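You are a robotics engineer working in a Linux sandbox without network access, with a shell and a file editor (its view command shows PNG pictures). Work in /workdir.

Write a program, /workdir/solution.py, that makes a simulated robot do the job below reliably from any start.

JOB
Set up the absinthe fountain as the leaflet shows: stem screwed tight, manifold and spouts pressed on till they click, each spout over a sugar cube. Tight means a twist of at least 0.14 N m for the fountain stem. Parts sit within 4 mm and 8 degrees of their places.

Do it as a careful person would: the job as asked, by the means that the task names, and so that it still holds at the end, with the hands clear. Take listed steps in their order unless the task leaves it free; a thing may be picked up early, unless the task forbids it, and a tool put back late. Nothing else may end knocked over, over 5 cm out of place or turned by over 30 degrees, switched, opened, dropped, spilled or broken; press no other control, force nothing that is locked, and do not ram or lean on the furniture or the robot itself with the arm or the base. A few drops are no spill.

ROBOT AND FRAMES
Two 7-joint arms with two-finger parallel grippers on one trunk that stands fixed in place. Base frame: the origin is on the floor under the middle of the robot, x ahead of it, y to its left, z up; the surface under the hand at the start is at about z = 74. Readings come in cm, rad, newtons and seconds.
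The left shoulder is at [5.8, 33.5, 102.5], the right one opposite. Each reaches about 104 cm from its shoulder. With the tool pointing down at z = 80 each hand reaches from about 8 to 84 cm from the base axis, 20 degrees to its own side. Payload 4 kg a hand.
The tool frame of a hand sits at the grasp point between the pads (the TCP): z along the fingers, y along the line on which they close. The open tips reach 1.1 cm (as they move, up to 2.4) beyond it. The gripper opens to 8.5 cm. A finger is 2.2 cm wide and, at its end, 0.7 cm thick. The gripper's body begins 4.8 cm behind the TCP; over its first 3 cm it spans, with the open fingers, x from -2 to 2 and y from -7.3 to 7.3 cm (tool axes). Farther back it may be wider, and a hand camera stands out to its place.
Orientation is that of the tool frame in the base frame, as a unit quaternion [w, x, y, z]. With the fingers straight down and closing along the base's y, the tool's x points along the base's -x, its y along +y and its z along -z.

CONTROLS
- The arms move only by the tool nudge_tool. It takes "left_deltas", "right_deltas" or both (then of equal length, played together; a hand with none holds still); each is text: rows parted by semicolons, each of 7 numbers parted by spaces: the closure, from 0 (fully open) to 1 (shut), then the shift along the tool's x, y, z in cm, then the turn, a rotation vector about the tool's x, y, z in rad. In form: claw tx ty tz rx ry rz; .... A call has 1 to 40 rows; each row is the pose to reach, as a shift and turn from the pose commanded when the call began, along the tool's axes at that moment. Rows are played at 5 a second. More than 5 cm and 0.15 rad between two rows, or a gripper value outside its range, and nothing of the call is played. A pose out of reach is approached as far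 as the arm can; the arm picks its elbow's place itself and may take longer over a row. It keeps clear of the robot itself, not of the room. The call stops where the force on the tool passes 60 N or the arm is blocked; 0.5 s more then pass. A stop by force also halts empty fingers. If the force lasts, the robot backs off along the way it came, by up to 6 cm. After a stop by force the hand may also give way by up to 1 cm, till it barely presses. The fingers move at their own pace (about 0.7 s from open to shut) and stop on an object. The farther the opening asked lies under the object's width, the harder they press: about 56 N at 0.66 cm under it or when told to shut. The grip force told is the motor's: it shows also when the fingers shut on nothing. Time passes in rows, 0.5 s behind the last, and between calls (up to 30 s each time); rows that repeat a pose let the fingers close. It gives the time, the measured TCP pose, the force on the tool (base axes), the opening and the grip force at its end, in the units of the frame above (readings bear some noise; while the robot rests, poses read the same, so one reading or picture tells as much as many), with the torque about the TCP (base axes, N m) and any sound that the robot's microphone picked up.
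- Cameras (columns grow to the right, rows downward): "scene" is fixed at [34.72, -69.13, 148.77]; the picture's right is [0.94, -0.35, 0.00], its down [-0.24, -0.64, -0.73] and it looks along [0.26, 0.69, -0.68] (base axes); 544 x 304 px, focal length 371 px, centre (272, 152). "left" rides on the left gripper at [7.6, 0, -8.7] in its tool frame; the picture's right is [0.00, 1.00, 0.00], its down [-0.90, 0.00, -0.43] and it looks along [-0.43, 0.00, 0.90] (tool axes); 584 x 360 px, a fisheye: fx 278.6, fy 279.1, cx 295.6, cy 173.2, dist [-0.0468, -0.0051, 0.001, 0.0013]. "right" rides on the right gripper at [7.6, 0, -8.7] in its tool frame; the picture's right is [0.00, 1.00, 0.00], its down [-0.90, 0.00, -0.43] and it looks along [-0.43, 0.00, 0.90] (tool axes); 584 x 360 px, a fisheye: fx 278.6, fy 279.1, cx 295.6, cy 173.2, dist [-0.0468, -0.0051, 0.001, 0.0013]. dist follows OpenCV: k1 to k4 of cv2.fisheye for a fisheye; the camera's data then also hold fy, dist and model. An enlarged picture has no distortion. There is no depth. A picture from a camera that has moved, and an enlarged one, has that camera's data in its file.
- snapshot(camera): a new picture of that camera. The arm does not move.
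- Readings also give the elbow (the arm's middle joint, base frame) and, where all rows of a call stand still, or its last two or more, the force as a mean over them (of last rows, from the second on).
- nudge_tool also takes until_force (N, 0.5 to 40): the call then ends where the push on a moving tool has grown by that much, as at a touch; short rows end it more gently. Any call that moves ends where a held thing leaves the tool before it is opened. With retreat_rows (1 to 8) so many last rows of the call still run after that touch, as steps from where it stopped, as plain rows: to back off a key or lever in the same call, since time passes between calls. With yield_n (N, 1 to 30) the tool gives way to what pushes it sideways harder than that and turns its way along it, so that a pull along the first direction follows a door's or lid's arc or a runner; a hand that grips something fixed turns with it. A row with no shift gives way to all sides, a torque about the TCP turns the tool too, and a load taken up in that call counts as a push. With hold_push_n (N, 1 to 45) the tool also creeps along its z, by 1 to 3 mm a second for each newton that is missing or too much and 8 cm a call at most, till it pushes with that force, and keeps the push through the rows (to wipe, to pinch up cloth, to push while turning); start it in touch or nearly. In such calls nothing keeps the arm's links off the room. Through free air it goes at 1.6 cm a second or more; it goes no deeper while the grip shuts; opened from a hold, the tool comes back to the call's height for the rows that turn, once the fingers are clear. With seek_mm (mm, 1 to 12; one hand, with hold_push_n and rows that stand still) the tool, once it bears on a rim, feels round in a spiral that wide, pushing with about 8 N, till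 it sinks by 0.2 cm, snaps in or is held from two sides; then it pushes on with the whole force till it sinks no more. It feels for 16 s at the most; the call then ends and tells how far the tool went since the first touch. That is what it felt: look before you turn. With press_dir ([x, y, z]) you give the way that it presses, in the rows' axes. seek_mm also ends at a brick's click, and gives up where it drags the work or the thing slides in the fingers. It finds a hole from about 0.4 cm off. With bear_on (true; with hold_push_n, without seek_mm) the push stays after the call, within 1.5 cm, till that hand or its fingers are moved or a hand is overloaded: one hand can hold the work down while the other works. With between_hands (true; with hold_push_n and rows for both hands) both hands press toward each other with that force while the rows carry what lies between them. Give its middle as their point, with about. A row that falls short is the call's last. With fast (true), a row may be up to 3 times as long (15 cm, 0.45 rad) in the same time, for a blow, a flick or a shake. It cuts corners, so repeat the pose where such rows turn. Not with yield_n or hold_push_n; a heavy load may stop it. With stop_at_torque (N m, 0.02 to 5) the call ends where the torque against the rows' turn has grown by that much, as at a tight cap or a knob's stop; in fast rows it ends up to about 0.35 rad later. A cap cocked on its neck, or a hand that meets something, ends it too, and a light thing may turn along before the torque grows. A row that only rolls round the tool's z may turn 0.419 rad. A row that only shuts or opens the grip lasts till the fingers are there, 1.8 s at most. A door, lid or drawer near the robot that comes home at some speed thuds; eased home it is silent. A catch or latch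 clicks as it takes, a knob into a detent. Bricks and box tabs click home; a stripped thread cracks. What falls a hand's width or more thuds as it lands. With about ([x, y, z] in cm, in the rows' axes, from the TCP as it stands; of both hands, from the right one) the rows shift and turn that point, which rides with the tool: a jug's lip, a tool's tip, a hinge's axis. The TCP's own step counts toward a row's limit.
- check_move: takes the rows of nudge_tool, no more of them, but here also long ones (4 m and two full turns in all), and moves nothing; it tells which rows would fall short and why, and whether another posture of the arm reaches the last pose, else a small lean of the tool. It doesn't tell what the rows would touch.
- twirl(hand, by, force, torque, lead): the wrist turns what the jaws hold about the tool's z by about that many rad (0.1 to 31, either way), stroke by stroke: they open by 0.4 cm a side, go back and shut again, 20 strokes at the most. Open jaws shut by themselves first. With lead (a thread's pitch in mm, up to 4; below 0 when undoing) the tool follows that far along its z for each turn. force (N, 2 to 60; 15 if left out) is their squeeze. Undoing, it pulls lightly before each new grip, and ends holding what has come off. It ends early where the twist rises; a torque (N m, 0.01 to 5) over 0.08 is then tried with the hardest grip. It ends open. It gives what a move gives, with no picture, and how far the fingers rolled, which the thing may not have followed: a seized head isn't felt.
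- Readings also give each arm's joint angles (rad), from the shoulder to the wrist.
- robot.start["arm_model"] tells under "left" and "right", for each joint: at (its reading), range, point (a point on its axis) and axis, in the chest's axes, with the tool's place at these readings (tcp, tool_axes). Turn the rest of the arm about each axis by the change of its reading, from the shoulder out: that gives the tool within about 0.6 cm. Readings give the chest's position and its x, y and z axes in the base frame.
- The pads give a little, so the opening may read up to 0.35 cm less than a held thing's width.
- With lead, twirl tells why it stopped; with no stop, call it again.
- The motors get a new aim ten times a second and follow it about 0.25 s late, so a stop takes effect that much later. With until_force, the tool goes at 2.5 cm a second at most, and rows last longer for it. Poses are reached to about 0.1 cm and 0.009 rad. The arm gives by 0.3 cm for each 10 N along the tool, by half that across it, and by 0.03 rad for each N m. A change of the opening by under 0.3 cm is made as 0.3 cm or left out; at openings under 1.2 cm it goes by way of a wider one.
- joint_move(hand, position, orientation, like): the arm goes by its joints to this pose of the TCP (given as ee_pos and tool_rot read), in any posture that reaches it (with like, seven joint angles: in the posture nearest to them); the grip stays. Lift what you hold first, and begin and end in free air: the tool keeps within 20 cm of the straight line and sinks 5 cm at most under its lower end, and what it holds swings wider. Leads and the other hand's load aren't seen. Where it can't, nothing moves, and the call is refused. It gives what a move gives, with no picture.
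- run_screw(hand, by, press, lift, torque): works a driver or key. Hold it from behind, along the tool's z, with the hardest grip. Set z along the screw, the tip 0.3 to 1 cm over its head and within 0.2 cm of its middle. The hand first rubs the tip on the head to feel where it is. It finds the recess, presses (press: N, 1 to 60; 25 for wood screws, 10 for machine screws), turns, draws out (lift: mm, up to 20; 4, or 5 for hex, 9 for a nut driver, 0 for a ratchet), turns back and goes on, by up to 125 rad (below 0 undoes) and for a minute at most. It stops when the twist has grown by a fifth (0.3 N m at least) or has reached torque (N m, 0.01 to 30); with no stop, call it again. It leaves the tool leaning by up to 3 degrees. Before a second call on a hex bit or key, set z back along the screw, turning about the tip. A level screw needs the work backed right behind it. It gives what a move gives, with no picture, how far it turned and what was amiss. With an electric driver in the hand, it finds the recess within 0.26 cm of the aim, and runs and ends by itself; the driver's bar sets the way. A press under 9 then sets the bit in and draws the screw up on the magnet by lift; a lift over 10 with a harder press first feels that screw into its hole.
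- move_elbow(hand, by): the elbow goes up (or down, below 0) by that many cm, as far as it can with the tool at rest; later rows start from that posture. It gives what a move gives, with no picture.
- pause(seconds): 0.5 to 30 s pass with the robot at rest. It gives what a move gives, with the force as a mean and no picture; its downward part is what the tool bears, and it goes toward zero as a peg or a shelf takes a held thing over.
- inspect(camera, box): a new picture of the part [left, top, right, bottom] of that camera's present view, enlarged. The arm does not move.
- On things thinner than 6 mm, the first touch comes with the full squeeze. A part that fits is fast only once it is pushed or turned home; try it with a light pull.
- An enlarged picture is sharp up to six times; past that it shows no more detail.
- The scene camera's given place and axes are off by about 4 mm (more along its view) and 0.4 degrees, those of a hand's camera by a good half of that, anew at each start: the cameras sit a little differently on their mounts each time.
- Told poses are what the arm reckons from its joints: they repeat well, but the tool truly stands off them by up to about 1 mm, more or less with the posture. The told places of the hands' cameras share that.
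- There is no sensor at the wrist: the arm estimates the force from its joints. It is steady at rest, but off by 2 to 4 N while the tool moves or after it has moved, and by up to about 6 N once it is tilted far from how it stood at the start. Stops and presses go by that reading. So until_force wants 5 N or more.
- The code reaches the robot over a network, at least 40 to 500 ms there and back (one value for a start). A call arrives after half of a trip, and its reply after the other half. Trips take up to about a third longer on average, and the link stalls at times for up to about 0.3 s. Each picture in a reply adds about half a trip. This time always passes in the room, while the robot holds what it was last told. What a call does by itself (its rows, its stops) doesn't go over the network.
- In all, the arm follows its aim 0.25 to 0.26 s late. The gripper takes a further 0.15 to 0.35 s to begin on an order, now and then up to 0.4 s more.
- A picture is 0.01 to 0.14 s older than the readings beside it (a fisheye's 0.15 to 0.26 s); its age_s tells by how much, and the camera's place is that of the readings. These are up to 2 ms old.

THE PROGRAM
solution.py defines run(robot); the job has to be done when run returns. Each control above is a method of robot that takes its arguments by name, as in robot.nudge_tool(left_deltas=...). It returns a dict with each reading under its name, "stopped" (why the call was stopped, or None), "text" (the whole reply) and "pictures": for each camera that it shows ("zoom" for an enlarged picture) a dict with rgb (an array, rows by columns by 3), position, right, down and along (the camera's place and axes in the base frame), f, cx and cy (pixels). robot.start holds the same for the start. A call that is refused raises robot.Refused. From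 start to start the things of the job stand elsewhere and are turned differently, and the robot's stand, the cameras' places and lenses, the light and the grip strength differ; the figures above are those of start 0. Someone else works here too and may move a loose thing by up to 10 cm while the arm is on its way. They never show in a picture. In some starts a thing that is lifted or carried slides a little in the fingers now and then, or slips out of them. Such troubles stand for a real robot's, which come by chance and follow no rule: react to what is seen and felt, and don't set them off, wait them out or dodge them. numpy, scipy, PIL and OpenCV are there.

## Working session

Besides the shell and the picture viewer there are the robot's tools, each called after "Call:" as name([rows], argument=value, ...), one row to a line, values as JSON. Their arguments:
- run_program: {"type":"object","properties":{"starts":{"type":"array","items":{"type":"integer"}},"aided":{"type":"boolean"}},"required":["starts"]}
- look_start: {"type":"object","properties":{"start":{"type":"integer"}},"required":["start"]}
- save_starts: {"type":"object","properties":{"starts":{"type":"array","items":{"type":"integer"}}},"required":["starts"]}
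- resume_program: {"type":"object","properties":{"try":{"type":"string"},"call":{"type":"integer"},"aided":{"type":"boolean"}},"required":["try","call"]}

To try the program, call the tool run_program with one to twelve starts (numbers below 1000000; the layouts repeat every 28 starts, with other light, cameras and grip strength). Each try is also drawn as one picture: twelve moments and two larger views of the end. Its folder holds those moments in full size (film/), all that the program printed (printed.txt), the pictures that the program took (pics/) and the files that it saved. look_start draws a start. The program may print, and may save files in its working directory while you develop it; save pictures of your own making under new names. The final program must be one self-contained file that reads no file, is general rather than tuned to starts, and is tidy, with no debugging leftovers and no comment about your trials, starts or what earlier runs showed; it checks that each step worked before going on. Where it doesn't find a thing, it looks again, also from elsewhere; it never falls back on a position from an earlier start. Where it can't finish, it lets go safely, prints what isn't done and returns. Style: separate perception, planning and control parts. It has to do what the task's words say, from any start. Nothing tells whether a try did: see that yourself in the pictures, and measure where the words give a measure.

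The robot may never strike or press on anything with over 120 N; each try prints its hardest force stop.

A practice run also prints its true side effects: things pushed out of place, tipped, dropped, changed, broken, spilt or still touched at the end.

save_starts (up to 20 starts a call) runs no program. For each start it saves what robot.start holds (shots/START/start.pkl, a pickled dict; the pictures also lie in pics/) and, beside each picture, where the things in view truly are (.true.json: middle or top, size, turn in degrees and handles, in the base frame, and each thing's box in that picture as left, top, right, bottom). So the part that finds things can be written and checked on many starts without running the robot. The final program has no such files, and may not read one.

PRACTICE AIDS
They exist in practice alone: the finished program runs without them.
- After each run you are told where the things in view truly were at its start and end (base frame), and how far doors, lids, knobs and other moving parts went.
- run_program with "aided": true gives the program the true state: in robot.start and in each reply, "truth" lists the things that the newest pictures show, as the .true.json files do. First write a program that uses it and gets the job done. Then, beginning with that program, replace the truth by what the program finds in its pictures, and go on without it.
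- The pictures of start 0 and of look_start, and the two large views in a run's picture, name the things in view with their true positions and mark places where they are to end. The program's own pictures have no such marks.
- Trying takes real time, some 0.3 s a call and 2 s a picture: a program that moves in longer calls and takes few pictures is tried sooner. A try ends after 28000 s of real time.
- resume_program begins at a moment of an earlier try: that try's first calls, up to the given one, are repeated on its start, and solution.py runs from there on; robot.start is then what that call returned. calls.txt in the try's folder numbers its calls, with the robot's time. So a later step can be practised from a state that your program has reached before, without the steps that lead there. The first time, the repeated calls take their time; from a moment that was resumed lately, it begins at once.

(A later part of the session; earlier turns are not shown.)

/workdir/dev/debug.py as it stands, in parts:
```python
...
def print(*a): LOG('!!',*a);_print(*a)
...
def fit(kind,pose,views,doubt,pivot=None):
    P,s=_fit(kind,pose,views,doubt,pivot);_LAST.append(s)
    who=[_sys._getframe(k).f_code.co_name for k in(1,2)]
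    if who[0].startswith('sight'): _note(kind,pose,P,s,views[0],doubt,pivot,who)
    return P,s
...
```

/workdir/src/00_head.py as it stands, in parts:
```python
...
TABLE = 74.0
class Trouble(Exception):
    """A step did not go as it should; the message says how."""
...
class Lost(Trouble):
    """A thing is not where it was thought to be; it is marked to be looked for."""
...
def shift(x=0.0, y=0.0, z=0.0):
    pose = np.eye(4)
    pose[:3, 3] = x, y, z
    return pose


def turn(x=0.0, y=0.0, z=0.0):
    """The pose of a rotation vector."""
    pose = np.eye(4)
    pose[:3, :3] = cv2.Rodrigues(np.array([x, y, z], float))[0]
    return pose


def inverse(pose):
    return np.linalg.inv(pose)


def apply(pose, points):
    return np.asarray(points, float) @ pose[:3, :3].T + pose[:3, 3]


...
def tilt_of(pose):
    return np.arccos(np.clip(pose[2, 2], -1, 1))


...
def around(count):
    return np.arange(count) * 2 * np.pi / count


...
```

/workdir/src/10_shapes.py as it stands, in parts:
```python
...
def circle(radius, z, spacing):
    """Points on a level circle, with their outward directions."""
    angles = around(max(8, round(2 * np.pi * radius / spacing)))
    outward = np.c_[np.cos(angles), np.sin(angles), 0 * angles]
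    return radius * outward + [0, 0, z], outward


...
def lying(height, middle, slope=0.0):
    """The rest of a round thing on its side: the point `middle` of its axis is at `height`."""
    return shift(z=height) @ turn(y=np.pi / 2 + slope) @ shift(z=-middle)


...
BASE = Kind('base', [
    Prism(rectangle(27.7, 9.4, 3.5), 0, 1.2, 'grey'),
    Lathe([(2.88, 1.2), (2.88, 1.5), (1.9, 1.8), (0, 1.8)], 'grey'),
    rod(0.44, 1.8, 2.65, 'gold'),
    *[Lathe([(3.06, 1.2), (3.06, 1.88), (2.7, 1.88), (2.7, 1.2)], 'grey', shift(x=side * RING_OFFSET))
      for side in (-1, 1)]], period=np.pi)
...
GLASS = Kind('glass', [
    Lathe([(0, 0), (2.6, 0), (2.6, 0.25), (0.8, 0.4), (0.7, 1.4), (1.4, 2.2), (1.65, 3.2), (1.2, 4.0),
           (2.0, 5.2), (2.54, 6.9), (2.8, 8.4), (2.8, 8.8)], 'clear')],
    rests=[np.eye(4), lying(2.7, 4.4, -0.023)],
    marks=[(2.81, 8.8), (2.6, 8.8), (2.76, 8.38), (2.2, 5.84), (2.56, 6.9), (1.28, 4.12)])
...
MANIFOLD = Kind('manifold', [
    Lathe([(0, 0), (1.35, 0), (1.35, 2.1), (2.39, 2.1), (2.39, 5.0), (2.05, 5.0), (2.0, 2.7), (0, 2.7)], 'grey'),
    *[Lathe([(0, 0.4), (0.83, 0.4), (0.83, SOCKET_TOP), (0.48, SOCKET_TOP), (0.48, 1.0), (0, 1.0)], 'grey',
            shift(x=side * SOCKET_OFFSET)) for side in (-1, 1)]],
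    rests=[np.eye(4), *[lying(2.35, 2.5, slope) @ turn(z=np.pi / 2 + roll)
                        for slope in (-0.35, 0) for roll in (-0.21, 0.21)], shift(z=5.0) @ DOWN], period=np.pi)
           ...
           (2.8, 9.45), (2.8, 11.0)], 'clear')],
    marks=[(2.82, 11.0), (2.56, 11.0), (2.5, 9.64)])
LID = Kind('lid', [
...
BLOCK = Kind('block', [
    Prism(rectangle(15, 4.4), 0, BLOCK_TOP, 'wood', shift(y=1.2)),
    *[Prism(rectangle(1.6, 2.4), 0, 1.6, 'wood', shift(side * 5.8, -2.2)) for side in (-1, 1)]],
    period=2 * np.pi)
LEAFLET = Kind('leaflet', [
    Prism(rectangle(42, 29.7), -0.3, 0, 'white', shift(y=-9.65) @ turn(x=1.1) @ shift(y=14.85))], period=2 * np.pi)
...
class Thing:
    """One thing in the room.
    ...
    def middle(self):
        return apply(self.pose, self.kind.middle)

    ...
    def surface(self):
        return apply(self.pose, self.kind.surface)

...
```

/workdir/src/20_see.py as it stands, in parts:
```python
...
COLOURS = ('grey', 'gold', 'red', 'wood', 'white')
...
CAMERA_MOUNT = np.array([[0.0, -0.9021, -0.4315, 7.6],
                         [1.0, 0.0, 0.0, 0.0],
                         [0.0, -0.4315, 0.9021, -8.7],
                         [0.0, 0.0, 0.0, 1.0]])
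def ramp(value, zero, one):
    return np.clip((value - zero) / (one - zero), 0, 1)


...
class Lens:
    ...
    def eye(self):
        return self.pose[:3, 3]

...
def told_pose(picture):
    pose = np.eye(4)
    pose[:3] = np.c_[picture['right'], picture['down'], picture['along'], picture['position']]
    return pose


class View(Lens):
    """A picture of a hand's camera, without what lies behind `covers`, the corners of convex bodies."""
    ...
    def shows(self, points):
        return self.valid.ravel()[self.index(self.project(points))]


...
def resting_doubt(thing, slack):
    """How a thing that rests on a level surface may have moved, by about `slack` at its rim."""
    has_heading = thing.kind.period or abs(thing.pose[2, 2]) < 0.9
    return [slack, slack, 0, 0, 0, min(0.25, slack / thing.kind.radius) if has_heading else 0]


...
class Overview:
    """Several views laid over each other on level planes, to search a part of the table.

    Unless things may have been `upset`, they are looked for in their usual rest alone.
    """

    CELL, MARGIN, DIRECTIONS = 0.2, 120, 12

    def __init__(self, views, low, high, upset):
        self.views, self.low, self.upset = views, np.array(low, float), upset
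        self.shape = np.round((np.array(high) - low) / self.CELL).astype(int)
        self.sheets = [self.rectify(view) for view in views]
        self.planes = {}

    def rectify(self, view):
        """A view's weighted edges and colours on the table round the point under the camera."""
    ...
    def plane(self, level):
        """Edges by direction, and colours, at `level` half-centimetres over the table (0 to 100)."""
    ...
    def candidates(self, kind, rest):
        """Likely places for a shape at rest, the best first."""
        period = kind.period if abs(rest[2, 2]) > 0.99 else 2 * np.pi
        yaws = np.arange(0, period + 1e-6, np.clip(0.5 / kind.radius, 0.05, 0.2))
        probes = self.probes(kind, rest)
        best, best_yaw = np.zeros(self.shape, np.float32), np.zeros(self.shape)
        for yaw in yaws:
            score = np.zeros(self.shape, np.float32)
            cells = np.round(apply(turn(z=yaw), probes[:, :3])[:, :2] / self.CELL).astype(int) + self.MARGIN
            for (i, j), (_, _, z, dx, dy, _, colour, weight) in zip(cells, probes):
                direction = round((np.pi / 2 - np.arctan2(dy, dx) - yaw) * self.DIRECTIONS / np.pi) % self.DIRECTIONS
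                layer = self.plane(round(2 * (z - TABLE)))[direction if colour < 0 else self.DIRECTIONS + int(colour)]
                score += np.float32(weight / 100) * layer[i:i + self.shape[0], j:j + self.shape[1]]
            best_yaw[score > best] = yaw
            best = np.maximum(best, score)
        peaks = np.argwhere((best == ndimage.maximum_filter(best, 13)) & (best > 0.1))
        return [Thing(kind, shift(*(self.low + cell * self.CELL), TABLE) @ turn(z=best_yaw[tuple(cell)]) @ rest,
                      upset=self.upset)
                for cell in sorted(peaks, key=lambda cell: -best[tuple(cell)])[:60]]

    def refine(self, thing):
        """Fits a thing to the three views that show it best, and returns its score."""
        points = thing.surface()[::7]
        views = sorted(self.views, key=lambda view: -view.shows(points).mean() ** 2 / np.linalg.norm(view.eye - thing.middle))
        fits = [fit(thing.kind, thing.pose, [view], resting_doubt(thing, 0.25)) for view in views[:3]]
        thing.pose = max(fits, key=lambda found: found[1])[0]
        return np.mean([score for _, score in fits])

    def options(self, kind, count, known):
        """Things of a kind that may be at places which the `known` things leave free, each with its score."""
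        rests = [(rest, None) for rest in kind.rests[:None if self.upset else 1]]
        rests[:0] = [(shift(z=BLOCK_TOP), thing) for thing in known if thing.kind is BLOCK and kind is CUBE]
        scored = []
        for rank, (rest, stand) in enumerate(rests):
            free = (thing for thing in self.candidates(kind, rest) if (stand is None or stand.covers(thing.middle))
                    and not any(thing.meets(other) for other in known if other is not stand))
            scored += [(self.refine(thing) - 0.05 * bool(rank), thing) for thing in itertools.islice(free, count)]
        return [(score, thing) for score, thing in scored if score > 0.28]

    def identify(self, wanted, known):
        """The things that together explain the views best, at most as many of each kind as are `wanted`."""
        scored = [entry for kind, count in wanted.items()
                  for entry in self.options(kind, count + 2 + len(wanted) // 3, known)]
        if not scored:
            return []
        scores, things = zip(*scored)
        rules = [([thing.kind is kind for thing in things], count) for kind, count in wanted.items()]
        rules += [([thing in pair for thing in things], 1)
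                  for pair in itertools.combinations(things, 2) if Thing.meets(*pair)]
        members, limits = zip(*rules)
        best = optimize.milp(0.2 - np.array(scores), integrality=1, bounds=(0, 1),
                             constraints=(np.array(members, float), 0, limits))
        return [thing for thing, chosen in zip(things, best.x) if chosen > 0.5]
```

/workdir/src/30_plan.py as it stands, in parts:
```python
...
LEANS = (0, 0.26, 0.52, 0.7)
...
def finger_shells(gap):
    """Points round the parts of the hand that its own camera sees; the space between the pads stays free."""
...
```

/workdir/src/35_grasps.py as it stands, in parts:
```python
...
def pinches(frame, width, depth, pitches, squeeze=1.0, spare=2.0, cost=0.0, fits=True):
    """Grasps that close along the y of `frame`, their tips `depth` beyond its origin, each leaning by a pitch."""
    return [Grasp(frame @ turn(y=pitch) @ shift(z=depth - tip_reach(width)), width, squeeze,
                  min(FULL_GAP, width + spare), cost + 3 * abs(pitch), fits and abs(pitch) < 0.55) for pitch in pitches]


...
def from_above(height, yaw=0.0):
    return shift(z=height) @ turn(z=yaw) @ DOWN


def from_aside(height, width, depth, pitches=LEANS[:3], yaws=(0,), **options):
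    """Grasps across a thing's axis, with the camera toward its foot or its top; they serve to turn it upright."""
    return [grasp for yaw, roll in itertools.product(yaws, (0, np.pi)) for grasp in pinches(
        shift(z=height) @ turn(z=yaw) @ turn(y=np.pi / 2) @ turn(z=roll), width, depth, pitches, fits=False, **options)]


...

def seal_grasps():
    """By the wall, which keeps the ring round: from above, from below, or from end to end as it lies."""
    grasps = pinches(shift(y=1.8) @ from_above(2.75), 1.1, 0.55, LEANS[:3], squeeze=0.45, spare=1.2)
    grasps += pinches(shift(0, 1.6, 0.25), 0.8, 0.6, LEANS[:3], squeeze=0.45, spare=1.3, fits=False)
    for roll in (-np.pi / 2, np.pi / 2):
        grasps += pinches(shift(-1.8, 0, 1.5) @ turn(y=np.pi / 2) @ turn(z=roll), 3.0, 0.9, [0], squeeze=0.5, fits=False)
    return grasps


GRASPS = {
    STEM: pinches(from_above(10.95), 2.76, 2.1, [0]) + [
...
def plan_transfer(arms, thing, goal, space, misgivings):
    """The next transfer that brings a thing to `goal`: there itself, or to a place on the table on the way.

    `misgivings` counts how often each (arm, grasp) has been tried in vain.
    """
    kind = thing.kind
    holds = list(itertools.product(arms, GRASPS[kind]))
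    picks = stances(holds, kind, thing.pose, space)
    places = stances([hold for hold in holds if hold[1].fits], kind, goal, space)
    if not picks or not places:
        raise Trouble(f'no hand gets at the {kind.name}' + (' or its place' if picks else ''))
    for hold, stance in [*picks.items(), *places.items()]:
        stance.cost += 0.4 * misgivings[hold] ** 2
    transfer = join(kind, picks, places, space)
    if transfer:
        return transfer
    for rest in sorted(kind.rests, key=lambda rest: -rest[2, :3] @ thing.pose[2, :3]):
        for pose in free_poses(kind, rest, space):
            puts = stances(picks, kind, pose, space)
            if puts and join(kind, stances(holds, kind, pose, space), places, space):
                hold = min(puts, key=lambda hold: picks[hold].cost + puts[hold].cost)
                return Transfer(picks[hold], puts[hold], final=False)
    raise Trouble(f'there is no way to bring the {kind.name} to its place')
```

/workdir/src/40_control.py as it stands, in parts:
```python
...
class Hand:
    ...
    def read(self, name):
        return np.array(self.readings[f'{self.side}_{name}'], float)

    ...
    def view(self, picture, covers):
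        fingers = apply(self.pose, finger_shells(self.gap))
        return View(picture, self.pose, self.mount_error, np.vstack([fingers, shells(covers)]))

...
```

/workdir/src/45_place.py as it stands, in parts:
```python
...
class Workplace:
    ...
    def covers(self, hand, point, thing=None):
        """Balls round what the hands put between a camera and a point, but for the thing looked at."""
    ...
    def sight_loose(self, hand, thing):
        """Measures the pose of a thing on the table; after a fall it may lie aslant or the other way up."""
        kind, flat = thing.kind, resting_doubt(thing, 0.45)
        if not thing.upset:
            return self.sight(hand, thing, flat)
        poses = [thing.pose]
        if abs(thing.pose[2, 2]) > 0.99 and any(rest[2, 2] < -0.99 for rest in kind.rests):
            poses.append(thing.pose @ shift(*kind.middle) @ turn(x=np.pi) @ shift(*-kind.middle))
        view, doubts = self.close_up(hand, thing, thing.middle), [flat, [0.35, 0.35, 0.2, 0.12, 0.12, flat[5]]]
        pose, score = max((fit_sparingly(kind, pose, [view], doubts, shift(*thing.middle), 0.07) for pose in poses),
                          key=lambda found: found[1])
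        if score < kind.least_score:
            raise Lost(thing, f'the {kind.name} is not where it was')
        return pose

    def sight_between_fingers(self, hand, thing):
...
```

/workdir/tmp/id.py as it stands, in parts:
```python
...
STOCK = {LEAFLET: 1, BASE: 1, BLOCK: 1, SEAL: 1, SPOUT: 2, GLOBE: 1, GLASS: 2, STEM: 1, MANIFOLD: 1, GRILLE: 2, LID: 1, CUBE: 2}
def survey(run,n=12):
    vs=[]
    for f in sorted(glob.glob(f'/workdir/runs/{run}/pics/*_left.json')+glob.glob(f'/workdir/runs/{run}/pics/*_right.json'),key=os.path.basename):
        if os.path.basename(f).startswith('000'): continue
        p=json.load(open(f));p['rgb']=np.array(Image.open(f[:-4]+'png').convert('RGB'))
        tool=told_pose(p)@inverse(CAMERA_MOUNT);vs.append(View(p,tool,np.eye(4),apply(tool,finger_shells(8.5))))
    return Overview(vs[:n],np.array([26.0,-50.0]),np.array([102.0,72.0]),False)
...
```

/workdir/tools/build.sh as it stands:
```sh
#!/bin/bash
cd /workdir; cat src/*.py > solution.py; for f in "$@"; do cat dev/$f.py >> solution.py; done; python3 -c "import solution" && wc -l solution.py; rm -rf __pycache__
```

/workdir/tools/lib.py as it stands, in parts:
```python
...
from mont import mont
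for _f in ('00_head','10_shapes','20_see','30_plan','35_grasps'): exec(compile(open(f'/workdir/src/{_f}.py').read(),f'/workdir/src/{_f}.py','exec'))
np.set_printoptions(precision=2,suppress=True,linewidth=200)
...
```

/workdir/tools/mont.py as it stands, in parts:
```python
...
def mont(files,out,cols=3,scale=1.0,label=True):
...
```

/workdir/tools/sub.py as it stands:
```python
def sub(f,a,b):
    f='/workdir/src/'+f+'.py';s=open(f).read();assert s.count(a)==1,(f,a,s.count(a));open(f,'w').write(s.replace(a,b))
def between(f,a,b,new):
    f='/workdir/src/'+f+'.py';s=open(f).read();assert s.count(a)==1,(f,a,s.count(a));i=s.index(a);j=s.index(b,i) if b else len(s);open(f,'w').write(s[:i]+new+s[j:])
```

```bash
cd /workdir && cat > tmp/id2.py <<'E'
exec(open('/workdir/tmp/id.py').read().split("if __name__")[0])
def load(run,a,b,upset=True,covers=None):
    vs=[]
    for f in sorted(glob.glob(f'/workdir/runs/{run}/pics/*_left.json')+glob.glob(f'/workdir/runs/{run}/pics/*_right.json'),key=os.path.basename):
        if not a<=int(os.path.basename(f)[:3])<=b: continue
        p=json.load(open(f));p['rgb']=np.array(Image.open(f[:-4]+'png').convert('RGB'))
        tool=told_pose(p)@inverse(CAMERA_MOUNT);c=list(apply(tool,finger_shells(8.5)))+(covers or [])
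        vs.append(View(p,tool,np.eye(4),c))
    return Overview(vs,np.array([26.0,-50.0]),np.array([102.0,72.0]),upset)
if __name__=='__main__':
    o=survey('036_start57');things=[]
    for kinds in ([LEAFLET],[BASE],[BLOCK],STOCK):
        w={k:c-sum(t.kind is k for t in things) for k,c in STOCK.items() if k in kinds};w={k:c for k,c in w.items() if c}
        things+=o.identify(w,things)
    pickle.dump([(t.kind.name,t.pose) for t in things],open('/workdir/tmp/t57.pkl','wb'))
    known=[t for t in things if t.kind is not MANIFOLD and not(t.kind is GLASS and t.middle[0]<40)]
    for a,b in((279,310),(314,338)):
        o=load('036_start57',a,b)
        for k in(MANIFOLD,GLASS):
            t0=time.time();r=o.options(k,3,known)
            print(a,k.name,f'{time.time()-t0:.0f}s',[(round(s,2),t.middle.round(0)[:2].tolist(),round(np.degrees(tilt_of(t.pose)))) for s,t in sorted(r,key=lambda e:-e[0])[:8]])
        for k,pos,rs in((MANIFOLD,(36,-20),range(1,5)),(GLASS,(39.8,4.1),[1])):
            for i in rs:
                C=o.candidates(k,k.rests[i]);j=[n for n,t in enumerate(C) if np.linalg.norm(t.middle[:2]-pos)<2.5]
                print('   ',k.name,i,j[:2],[round(o.refine(C[n]),2) for n in j[:2]])
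    mont([f'/workdir/runs/036_start57/pics/{n}.png' for n in('302_right','308_right','310_right','288_left','334_right','338_right')],'/workdir/tmp/m.png',3,1,False)
E
time python3 tmp/id2.py
```

```text
279 manifold 12s [(np.float64(0.47), [93.0, 20.0], 0), (np.float64(0.41), [36.0, 66.0], 0), (np.float64(0.41), [36.0, 67.0], 90), (np.float64(0.41), [94.0, 23.0], 70), (np.float64(0.4), [33.0, 66.0], 0), (np.float64(0.39), [94.0, 22.0], 70), (np.float64(0.39), [94.0, 20.0], 180), (np.float64(0.39), [94.0, 23.0], 180)]
279 glass 3s [(np.float64(0.7), [37.0, 19.0], 0)]
    manifold 1 [50] [np.float64(0.5)]
    manifold 2 [] []
    manifold 3 [] []
    manifold 4 [] []
    glass 1 [25] [np.float64(0.44)]
314 manifold 9s [(np.float64(0.54), [92.0, 8.0], 70), (np.float64(0.53), [92.0, 5.0], 70), (np.float64(0.52), [92.0, 4.0], 70), (np.float64(0.48), [94.0, 14.0], 70), (np.float64(0.47), [93.0, 17.0], 0), (np.float64(0.46), [93.0, 4.0], 0), (np.float64(0.42), [97.0, -12.0], 90), (np.float64(0.41), [93.0, 8.0], 180)]
314 glass 2s [(np.float64(0.62), [37.0, 19.0], 0), (np.float64(0.28), [97.0, 6.0], 89)]
    manifold 1 [] []
    manifold 2 [] []
    manifold 3 [] []
    manifold 4 [] []
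    glass 1 [20] [np.float64(0.43)]
real	1m1.519s
user	1m27.918s
sys	0m0.619s
```

View /workdir/tmp/m.png

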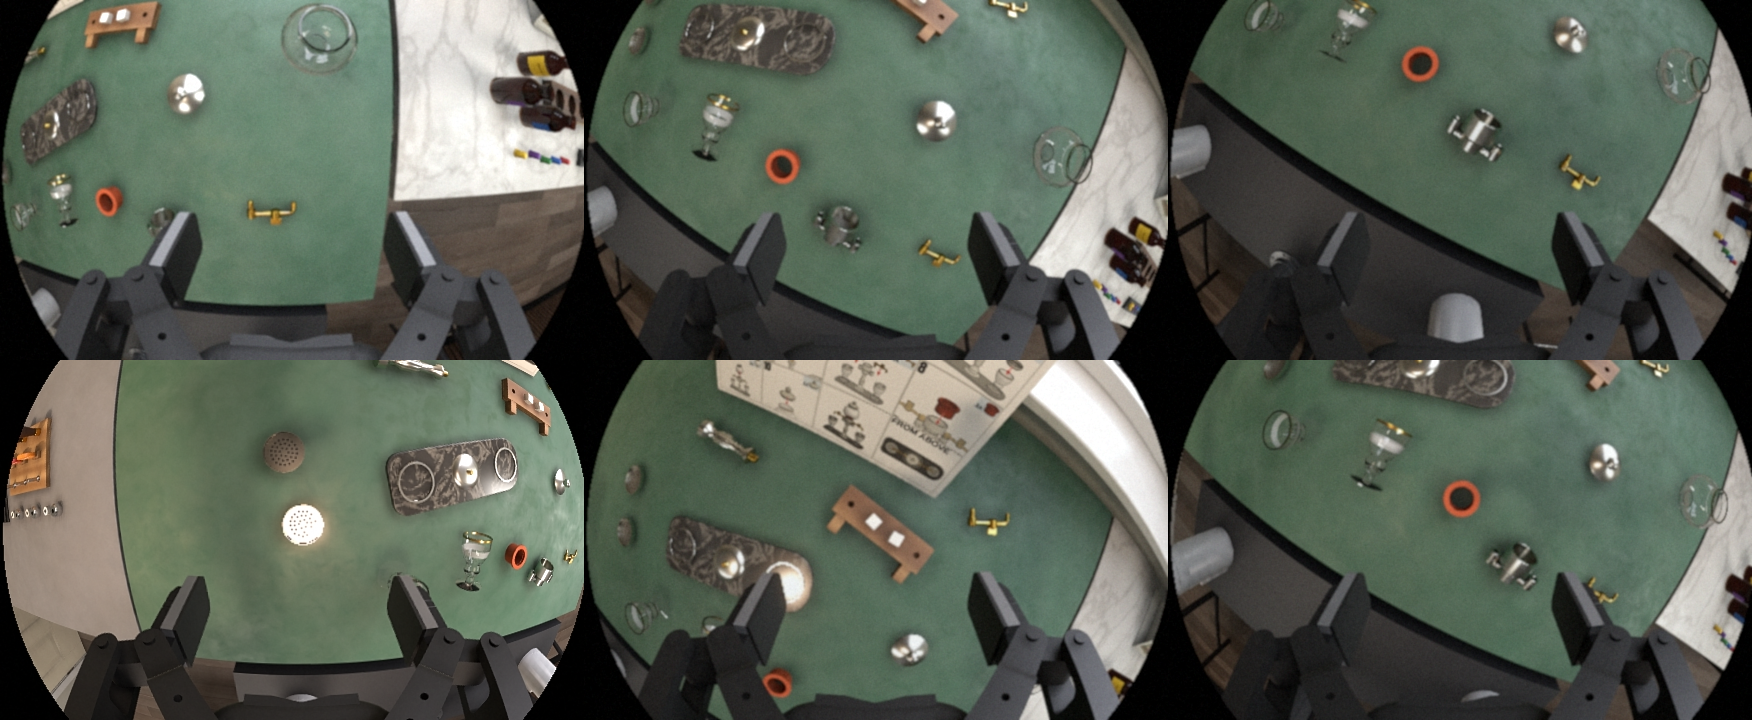

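```bash
cd /workdir && cat > tmp/id3.py <<'E'
exec(open('/workdir/tmp/id2.py').read().split("\nif __name__")[0])
def clutter(o,t):
    layers=o.plane(0)[o.DIRECTIONS:];m=np.maximum(layers[0],layers[3])/100
    ring=t.middle[:2]+(t.kind.radius+1)*np.c_[np.cos(around(40)),np.sin(around(40))]
    i,j=(np.round((ring-o.low)/o.CELL).astype(int)+o.MARGIN).T
    return m[i.clip(0,m.shape[0]-1),j.clip(0,m.shape[1]-1)].mean()
for run in ['032_start0','032_start3','032_start32','032_start7','033_start29','033_start30','033_start33','033_start34','033_start36','036_start57','036_start62']:
    o=survey(run);L=open(f'/workdir/runs/{run}/log.txt').read()
    found=[]
    for l in [l for l in L.split('\n') if l.startswith('== found')][:14]:
        found+=re.findall(r"\('(\w+)', '([-\d. ]+)'",l)
    r=[(n,clutter(o,Thing(KINDS[n],shift(*(np.array(p.split(),float)-KINDS[n].middle))))) for n,p in found[:16] if n!='cube']
    print(run,len(r),[(n,round(float(c),2)) for n,c in sorted(r,key=lambda e:-e[1])[:4]])
o=load('036_start57',279,310)
for p in((93,20),(36,66),(94,23),(33,66),(92,8),(97,-12),(36,-20),(77,-11)): print(p,round(clutter(o,Thing(MANIFOLD,shift(*p,74))),2))
E
time python3 tmp/id3.py
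```

```text
032_start0 0 []
032_start3 0 []
032_start32 0 []
032_start7 0 []
033_start29 0 []
033_start30 0 []
033_start33 0 []
033_start34 0 []
033_start36 0 []
036_start57 14 [('leaflet', 0.18), ('block', 0.08), ('grille', 0.04), ('grille', 0.04)]
036_start62 14 [('grille', 0.12), ('stem', 0.1), ('base', 0.07), ('leaflet', 0.05)]
(93, 20) 0.76
(36, 66) 0.56
(94, 23) 0.85
(33, 66) 0.56
(92, 8) 0.54
(97, -12) 0.18
(36, -20) 0.02
(77, -11) 0.59
real	0m10.123s
user	0m10.209s
sys	0m0.461s
```

```bash
cd /workdir && cat > tmp/e1.py <<'E'
exec(open('/workdir/tools/sub.py').read())
sub('20_see','''        peaks = np.argwhere((best == ndimage.maximum_filter(best, 13)) & (best > 0.1))
        return [Thing(kind, shift(*(self.low + cell * self.CELL), TABLE) @ turn(z=best_yaw[tuple(cell)]) @ rest,
                      upset=self.upset)
                for cell in sorted(peaks, key=lambda cell: -best[tuple(cell)])[:60]]
''','''        peaks = np.argwhere((best == ndimage.maximum_filter(best, 13)) & (best > 0.1))
        for cell in sorted(peaks, key=lambda cell: -best[tuple(cell)])[:200]:
            pose = shift(*(self.low + cell * self.CELL), TABLE) @ turn(z=best_yaw[tuple(cell)]) @ rest
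            yield Thing(kind, pose, upset=self.upset)

    def plausible(self, thing):
        """Whether a thing would lie within reach with bare table round it, and not on a leaflet or the floor."""
        ring = thing.middle[:2] + circle(thing.kind.radius + 1, 0, 0.5)[0][:, :2]
        cells = ((ring - self.low) / self.CELL + self.MARGIN).astype(int).clip(0, self.shape + 2 * self.MARGIN - 1)
        layers = dict(zip(COLOURS, self.plane(0)[self.DIRECTIONS:]))
        cluttered = np.maximum(layers['grey'], layers['wood'])[tuple(cells.T)].mean() > 48
        return thing.kind is LEAFLET or thing.middle[0] < self.FARTHEST and not cluttered
''')
sub('20_see','''    CELL, MARGIN, DIRECTIONS = 0.2, 120, 12
''','''    CELL, MARGIN, DIRECTIONS, FARTHEST = 0.2, 120, 12, 91
''')
sub('20_see','''            free = (thing for thing in self.candidates(kind, rest) if (stand is None or stand.covers(thing.middle))
                    and not any''','''            free = (thing for thing in self.candidates(kind, rest)
                    if (stand.covers(thing.middle) if stand else self.plausible(thing))
                    and not any''')
sub('10_shapes','''    marks=[(2.82, 11.0), (2.56, 11.0), (2.5, 9.64)])''','''    rests=[np.eye(4), lying(4.6, 5.5, -0.68)], marks=[(2.82, 11.0), (2.56, 11.0), (2.5, 9.64)])''')
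sub('10_shapes','''           (2.0, 5.2), (2.54, 6.9), (2.8, 8.4), (2.8, 8.8)], 'clear')],''','''           (2.0, 5.0), (2.4, 5.84), (2.62, 6.9), (2.76, 8.4), (2.8, 8.8)], 'clear')],''')
sub('45_place','''        if score < kind.least_score:
            raise Lost(thing, f'the {kind.name} is not where it was')
        return pose
''','''        if score < kind.least_score * (1 if tilt_of(pose) < 0.5 else 0.8):
            raise Lost(thing, f'the {kind.name} is not where it was')
        return pose
''')
E
python3 tmp/e1.py
sed -i 's/C=o.candidates(k,k.rests\[i\]);/C=[t for t in o.candidates(k,k.rests[i]) if o.plausible(t) and not any(t.meets(u) for u in known)];/; s/t.middle\[0\]<40)/t.middle[0]<0)/' tmp/id2.py; time python3 tmp/id2.py
```

```text
279 manifold 11s [(np.float64(0.45), [36.0, -20.0], 70), (np.float64(0.4), [36.0, -20.0], 70), (np.float64(0.36), [37.0, -20.0], 0), (np.float64(0.35), [31.0, 65.0], 90), (np.float64(0.34), [42.0, 5.0], 0), (np.float64(0.34), [56.0, 65.0], 90), (np.float64(0.33), [48.0, 65.0], 90), (np.float64(0.31), [36.0, -20.0], 180)]
279 glass 3s []
    manifold 1 [0] [np.float64(0.5)]
    manifold 2 [0] [np.float64(0.45)]
    manifold 3 [9] [np.float64(0.42)]
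    manifold 4 [12] [np.float64(0.36)]
    glass 1 [14] [np.float64(0.44)]
314 manifold 11s [(np.float64(0.45), [36.0, -20.0], 70), (np.float64(0.45), [27.0, 65.0], 0), (np.float64(0.41), [36.0, -19.0], 70), (np.float64(0.35), [36.0, -19.0], 90), (np.float64(0.34), [43.0, 4.0], 0), (np.float64(0.33), [37.0, -20.0], 0), (np.float64(0.31), [36.0, -19.0], 180), (np.float64(0.31), [41.0, 5.0], 90)]
314 glass 3s []
    manifold 1 [0] [np.float64(0.5)]
    manifold 2 [2] [np.float64(0.46)]
    manifold 3 [2] [np.float64(0.4)]
    manifold 4 [1] [np.float64(0.33)]
    glass 1 [4] [np.float64(0.44)]
real	1m8.378s
user	1m41.509s
sys	0m0.551s
```

```bash
cd /workdir && cat > tmp/e1.py <<'E'
exec(open('/workdir/tools/sub.py').read())
sub('20_see','.mean() > 48','.mean() > 35')
sub('20_see','''        scored = [entry for kind, count in wanted.items()
                  for entry in self.options(kind, count + 2 + len(wanted) // 3, known)]
''','''        spare = 12 if self.upset and len(wanted) < 3 else 2 + len(wanted) // 3
        scored = [entry for kind, count in wanted.items() for entry in self.options(kind, count + spare, known)]
''')
E
python3 tmp/e1.py; sed -i 's/o.options(k,3,known)/o.options(k,13,known)/' tmp/id2.py; (time python3 tmp/id2.py) 2>&1 | sed 's/np.float64//g' > tmp/o1.txt & python3 tmp/id.py 032_start0 032_start3 032_start7 033_start29 033_start30 033_start33 033_start34 033_start36 036_start62; wait; cat tmp/o1.txt
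```

```text
032_start0 16 43s leafl.67 base.67 block.74/cub.72 seal.93 spout.60 spout.62 globe.71 glass.51/glo.48 glass.50/glo.44 stem.52 manif.73 grill.68/lid.71 grill.67/lid.73 lid.70/gri.61 cube.72/blo.74 cube.71/blo.74
032_start3 16 46s leafl.65 base.77 block.78/cub.72 seal.91 spout.62 spout.67 globe.71 glass.62 glass.62 stem.61 manif.72 grill.63/lid.65 grill.73/lid.75 lid.68/gri.61 cube.72/blo.78 cube.71/blo.78
032_start7 16 44s leafl.72 base.65 block.72/cub.73 seal.88 spout.64 spout.60 globe.59 glass.48 glass.31 stem.52/cub.45 manif.61 grill.72/lid.74 grill.68/lid.69 lid.65/gri.61 cube.73/blo.72 cube.68/blo.72
033_start29 16 29s leafl.66 base.70 block.74/cub.73 seal.89 spout.60 spout.55 globe.60 glass.58/glo.54 glass.55/glo.46 stem.58 manif.71 grill.68/lid.73 grill.65/lid.68 lid.64/gri.56 cube.73/blo.74 cube.70/blo.74
033_start30 16 24s leafl.69 base.73 block.75/cub.75 seal.93 spout.63 spout.62 globe.70 glass.57/glo.45 glass.60 stem.58 manif.72 grill.76/lid.78 grill.71/lid.74 lid.69/gri.63 cube.75/blo.75 cube.69/blo.75
033_start33 16 24s leafl.80 base.75 block.74/cub.71 seal.93 spout.64 spout.62 globe.70 glass.68 glass.64 stem.59/cub.47 manif.75 grill.75/lid.81 grill.75/lid.76 lid.72/gri.61 cube.71/blo.74 cube.71/blo.74
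033_start34 16 24s leafl.81 base.62 block.67/cub.72 seal.71 spout.61 spout.60 globe.63 glass.66 glass.57 stem.50 manif.74 grill.71/lid.71 grill.64/lid.69 lid.65/gri.58 cube.72/blo.67 cube.70/blo.67
033_start36 16 24s leafl.71 base.73 block.69/cub.70 seal.92 spout.65 spout.61 globe.57 glass.64/glo.60 glass.56/glo.47 stem.53/cub.44 manif.76 grill.71/lid.73 grill.70/lid.72 lid.66/gri.61 cube.69/blo.69 cube.70/blo.69
[('globe', [82.0, -29.0]), ('glass', [60.0, 40.0]), ('glass', [66.0, 24.0])]
036_start62 16 25s leafl.61 base.70 block.72/cub.72 seal.86 spout.64 spout.65 globe.67 glass.62 glass.61/glo.53 stem.55 manif.73 grill.74/lid.76 grill.64/lid.64 lid.66/gri.59 cube.72/blo.72 cube.70/blo.72
279 manifold 24s [((0.45), [36.0, -20.0], 70), ((0.4), [36.0, -20.0], 70), ((0.37), [36.0, -20.0], 90), ((0.36), [37.0, -20.0], 0), ((0.34), [42.0, 5.0], 0), ((0.31), [36.0, -20.0], 90), ((0.31), [36.0, -20.0], 180), ((0.3), [42.0, 4.0], 70)]
279 glass 18s [((0.39), [40.0, 4.0], 89)]
    manifold 1 [0] [(0.5)]
    manifold 2 [0] [(0.45)]
    manifold 3 [0] [(0.42)]
    manifold 4 [0] [(0.36)]
    glass 1 [11] [(0.44)]
314 manifold 34s [((0.45), [36.0, -20.0], 70), ((0.41), [36.0, -19.0], 70), ((0.41), [63.0, -50.0], 0), ((0.36), [62.0, -51.0], 0), ((0.35), [36.0, -19.0], 90), ((0.34), [43.0, 4.0], 0), ((0.33), [37.0, -20.0], 0), ((0.31), [60.0, -51.0], 0)]
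314 glass 11s [((0.39), [39.0, 4.0], 89)]
    manifold 1 [0] [(0.5)]
    manifold 2 [0] [(0.46)]
    manifold 3 [0] [(0.4)]
    manifold 4 [0] [(0.33)]
    glass 1 [1] [(0.44)]

real	2m28.548s
user	2m38.353s
sys	0m0.524s
```

```bash
cd /workdir && cat > tmp/id4.py <<'E'
exec(open('/workdir/tmp/id2.py').read().split("\nif __name__")[0])
o=survey('032_start7')
print(len(o.views))
for n,t in zip(range(8),o.candidates(GLASS,GLASS.rests[0])):
    p=o.plausible(t);pts=t.surface()[::7]
    vs=sorted(o.views,key=lambda v:-v.shows(pts).mean()**2/np.linalg.norm(v.eye-t.middle))
    print(t.middle,p,round(o.refine(t),2),[round(fit(GLASS,t.pose,[v],resting_doubt(t,.25))[1],2) for v in vs[:4]])
E
python3 tmp/id4.py; grep -m3 "found" runs/032_start7/log.txt | cut -c1-300;  grep "== plan glass" runs/032_start7/log.txt
```

```text
12
[64.81 47.6  78.3 ] True 0.48 [0.44, 0.53, 0.48, 0.52]
[85.61 37.   78.3 ] True 0.31 [0.46, 0.49, 0.0, 0.0]
[ 62.81 -30.    78.3 ] True 0.38 [0.46, 0.42, 0.28, 0.21]
[38.61 42.   78.3 ] True 0.16 [0.33, 0.09, 0.07, 0.12]
[66.81 21.4  78.3 ] True 0.26 [0.38, 0.23, 0.17, 0.18]
[ 82.81 -10.    78.3 ] False 0.17 [0.27, 0.15, 0.09, 0.34]
[ 43.41 -12.4   78.3 ] True 0.2 [0.31, 0.15, 0.12, 0.19]
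[86.61 20.   78.3 ] False 0.14 [0.22, 0.14, 0.06, 0.0]
== found leaflet [('86.4 8.1 87.2', 0)]
== found base [('57.2 20.7 75.3', 0)]
== found block [('71.6 -11.9 75.0', 0)]
== plan glass 85.7 36.6 78.3 L1.6 w5.6 tilt 30 > L1.7 w5.6 tilt 30 final 67.2 20.9 75.2
== plan glass 65.1 47.5 78.3 L0.0 w5.6 tilt 0 > L0.0 w5.6 tilt 0 final 48.0 20.7 75.2
```

```bash
cd /workdir && cat > tmp/e1.py <<'E'
exec(open('/workdir/tools/sub.py').read())
between('20_see','''        points = thing.surface()[::7]
        views = sorted''','''    def options(''','''        shares = np.array([view.shows(thing.surface()[::7]).mean() for view in self.views])
        ranges = np.array([np.linalg.norm(view.eye - thing.middle) for view in self.views])
        best = np.argsort(-shares ** 2 / ranges)[:3]
        poses, scores = zip(*[fit(thing.kind, thing.pose, [self.views[k]], resting_doubt(thing, 0.25)) for k in best])
        thing.pose = poses[np.argmax(scores)]
        weights = ramp(shares[best] / (shares.max() + 1e-6), 0.2, 0.6)
        return weights @ scores / max(weights.sum(), 1.5)

''')
E
python3 tmp/e1.py; python3 tmp/id.py 032_start0 032_start7 033_start29 033_start34 033_start36 036_start57
```

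```text
032_start0 16 24s leafl.73 base.67 block.74/cub.72 seal.93 spout.60 spout.62 globe.71 glass.51/glo.48 glass.50/glo.44 stem.52 manif.73 grill.68/lid.71 grill.67/lid.73 lid.70/gri.61 cube.72/blo.74 cube.71/blo.74
032_start7 16 24s leafl.72 base.65 block.72/cub.73 seal.88 spout.64 spout.60 globe.59 glass.48 glass.47 stem.52/cub.45 manif.61 grill.72/lid.74 grill.68/lid.69 lid.65/gri.61 cube.73/blo.72 cube.68/blo.72
033_start29 16 24s leafl.66 base.70 block.74/cub.73 seal.89 spout.60 spout.55 globe.60 glass.58/glo.54 glass.55/glo.46 stem.58 manif.71 grill.68/lid.73 grill.65/lid.68 lid.64/gri.56 cube.73/blo.74 cube.70/blo.74
033_start34 16 24s leafl.81 base.62 block.67/cub.72 seal.71 spout.61 spout.60 globe.63 glass.66 glass.57 stem.50 manif.74 grill.71/lid.71 grill.64/lid.69 lid.65/gri.58 cube.72/blo.67 cube.70/blo.67
033_start36 16 26s leafl.71 base.73 block.69/cub.70 seal.92 spout.65 spout.61 globe.57 glass.64/glo.60 glass.56/glo.47 stem.53/cub.44 manif.76 grill.71/lid.73 grill.70/lid.72 lid.66/gri.61 cube.69/blo.69 cube.70/blo.69
[('globe', [82.0, -29.0]), ('glass', [60.0, 40.0]), ('glass', [66.0, 24.0])]
036_start57 16 25s leafl.74 base.73 block.73/cub.73 seal.89 spout.57 spout.55 globe.58/lea.52 glass.71/glo.59 glass.62/glo.53 stem.56/cub.46 manif.71 grill.80/lid.81 grill.76/lid.76 lid.66/gri.58 cube.71/blo.73 cube.73/blo.73
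```

```bash
cd /workdir && cat > tmp/e1.py <<'E'
exec(open('/workdir/tools/sub.py').read())
between('35_grasps','def seal_grasps():','GRASPS = {','''def seal_grasps():
    """By the wall, which keeps the ring round; one that lies on its side may be squashed to turn it."""
    return (pinches(shift(y=1.8) @ from_above(2.75), 1.1, 0.55, LEANS[:3], squeeze=0.45, spare=1.2)
            + pinches(shift(0, 1.6, 0.25), 0.8, 0.6, LEANS[:3], squeeze=0.45, spare=1.3, fits=False)
            + from_aside(1.3, 2.6, 1.1, [0], squeeze=0.3, spare=3.6, cost=4.0))


''')
sub('35_grasps','''    if not picks or not places:
        raise Trouble(f'no hand gets at the {kind.name}' + (' or its place' if picks else ''))
''','''    if not picks:
        raise Lost(thing, f'no hand gets at the {kind.name}')
    if not places:
        raise Trouble(f'no hand gets at the place of the {kind.name}')
''')
E
python3 tmp/e1.py; tools/build.sh debug
```

```text
1981 solution.py
```

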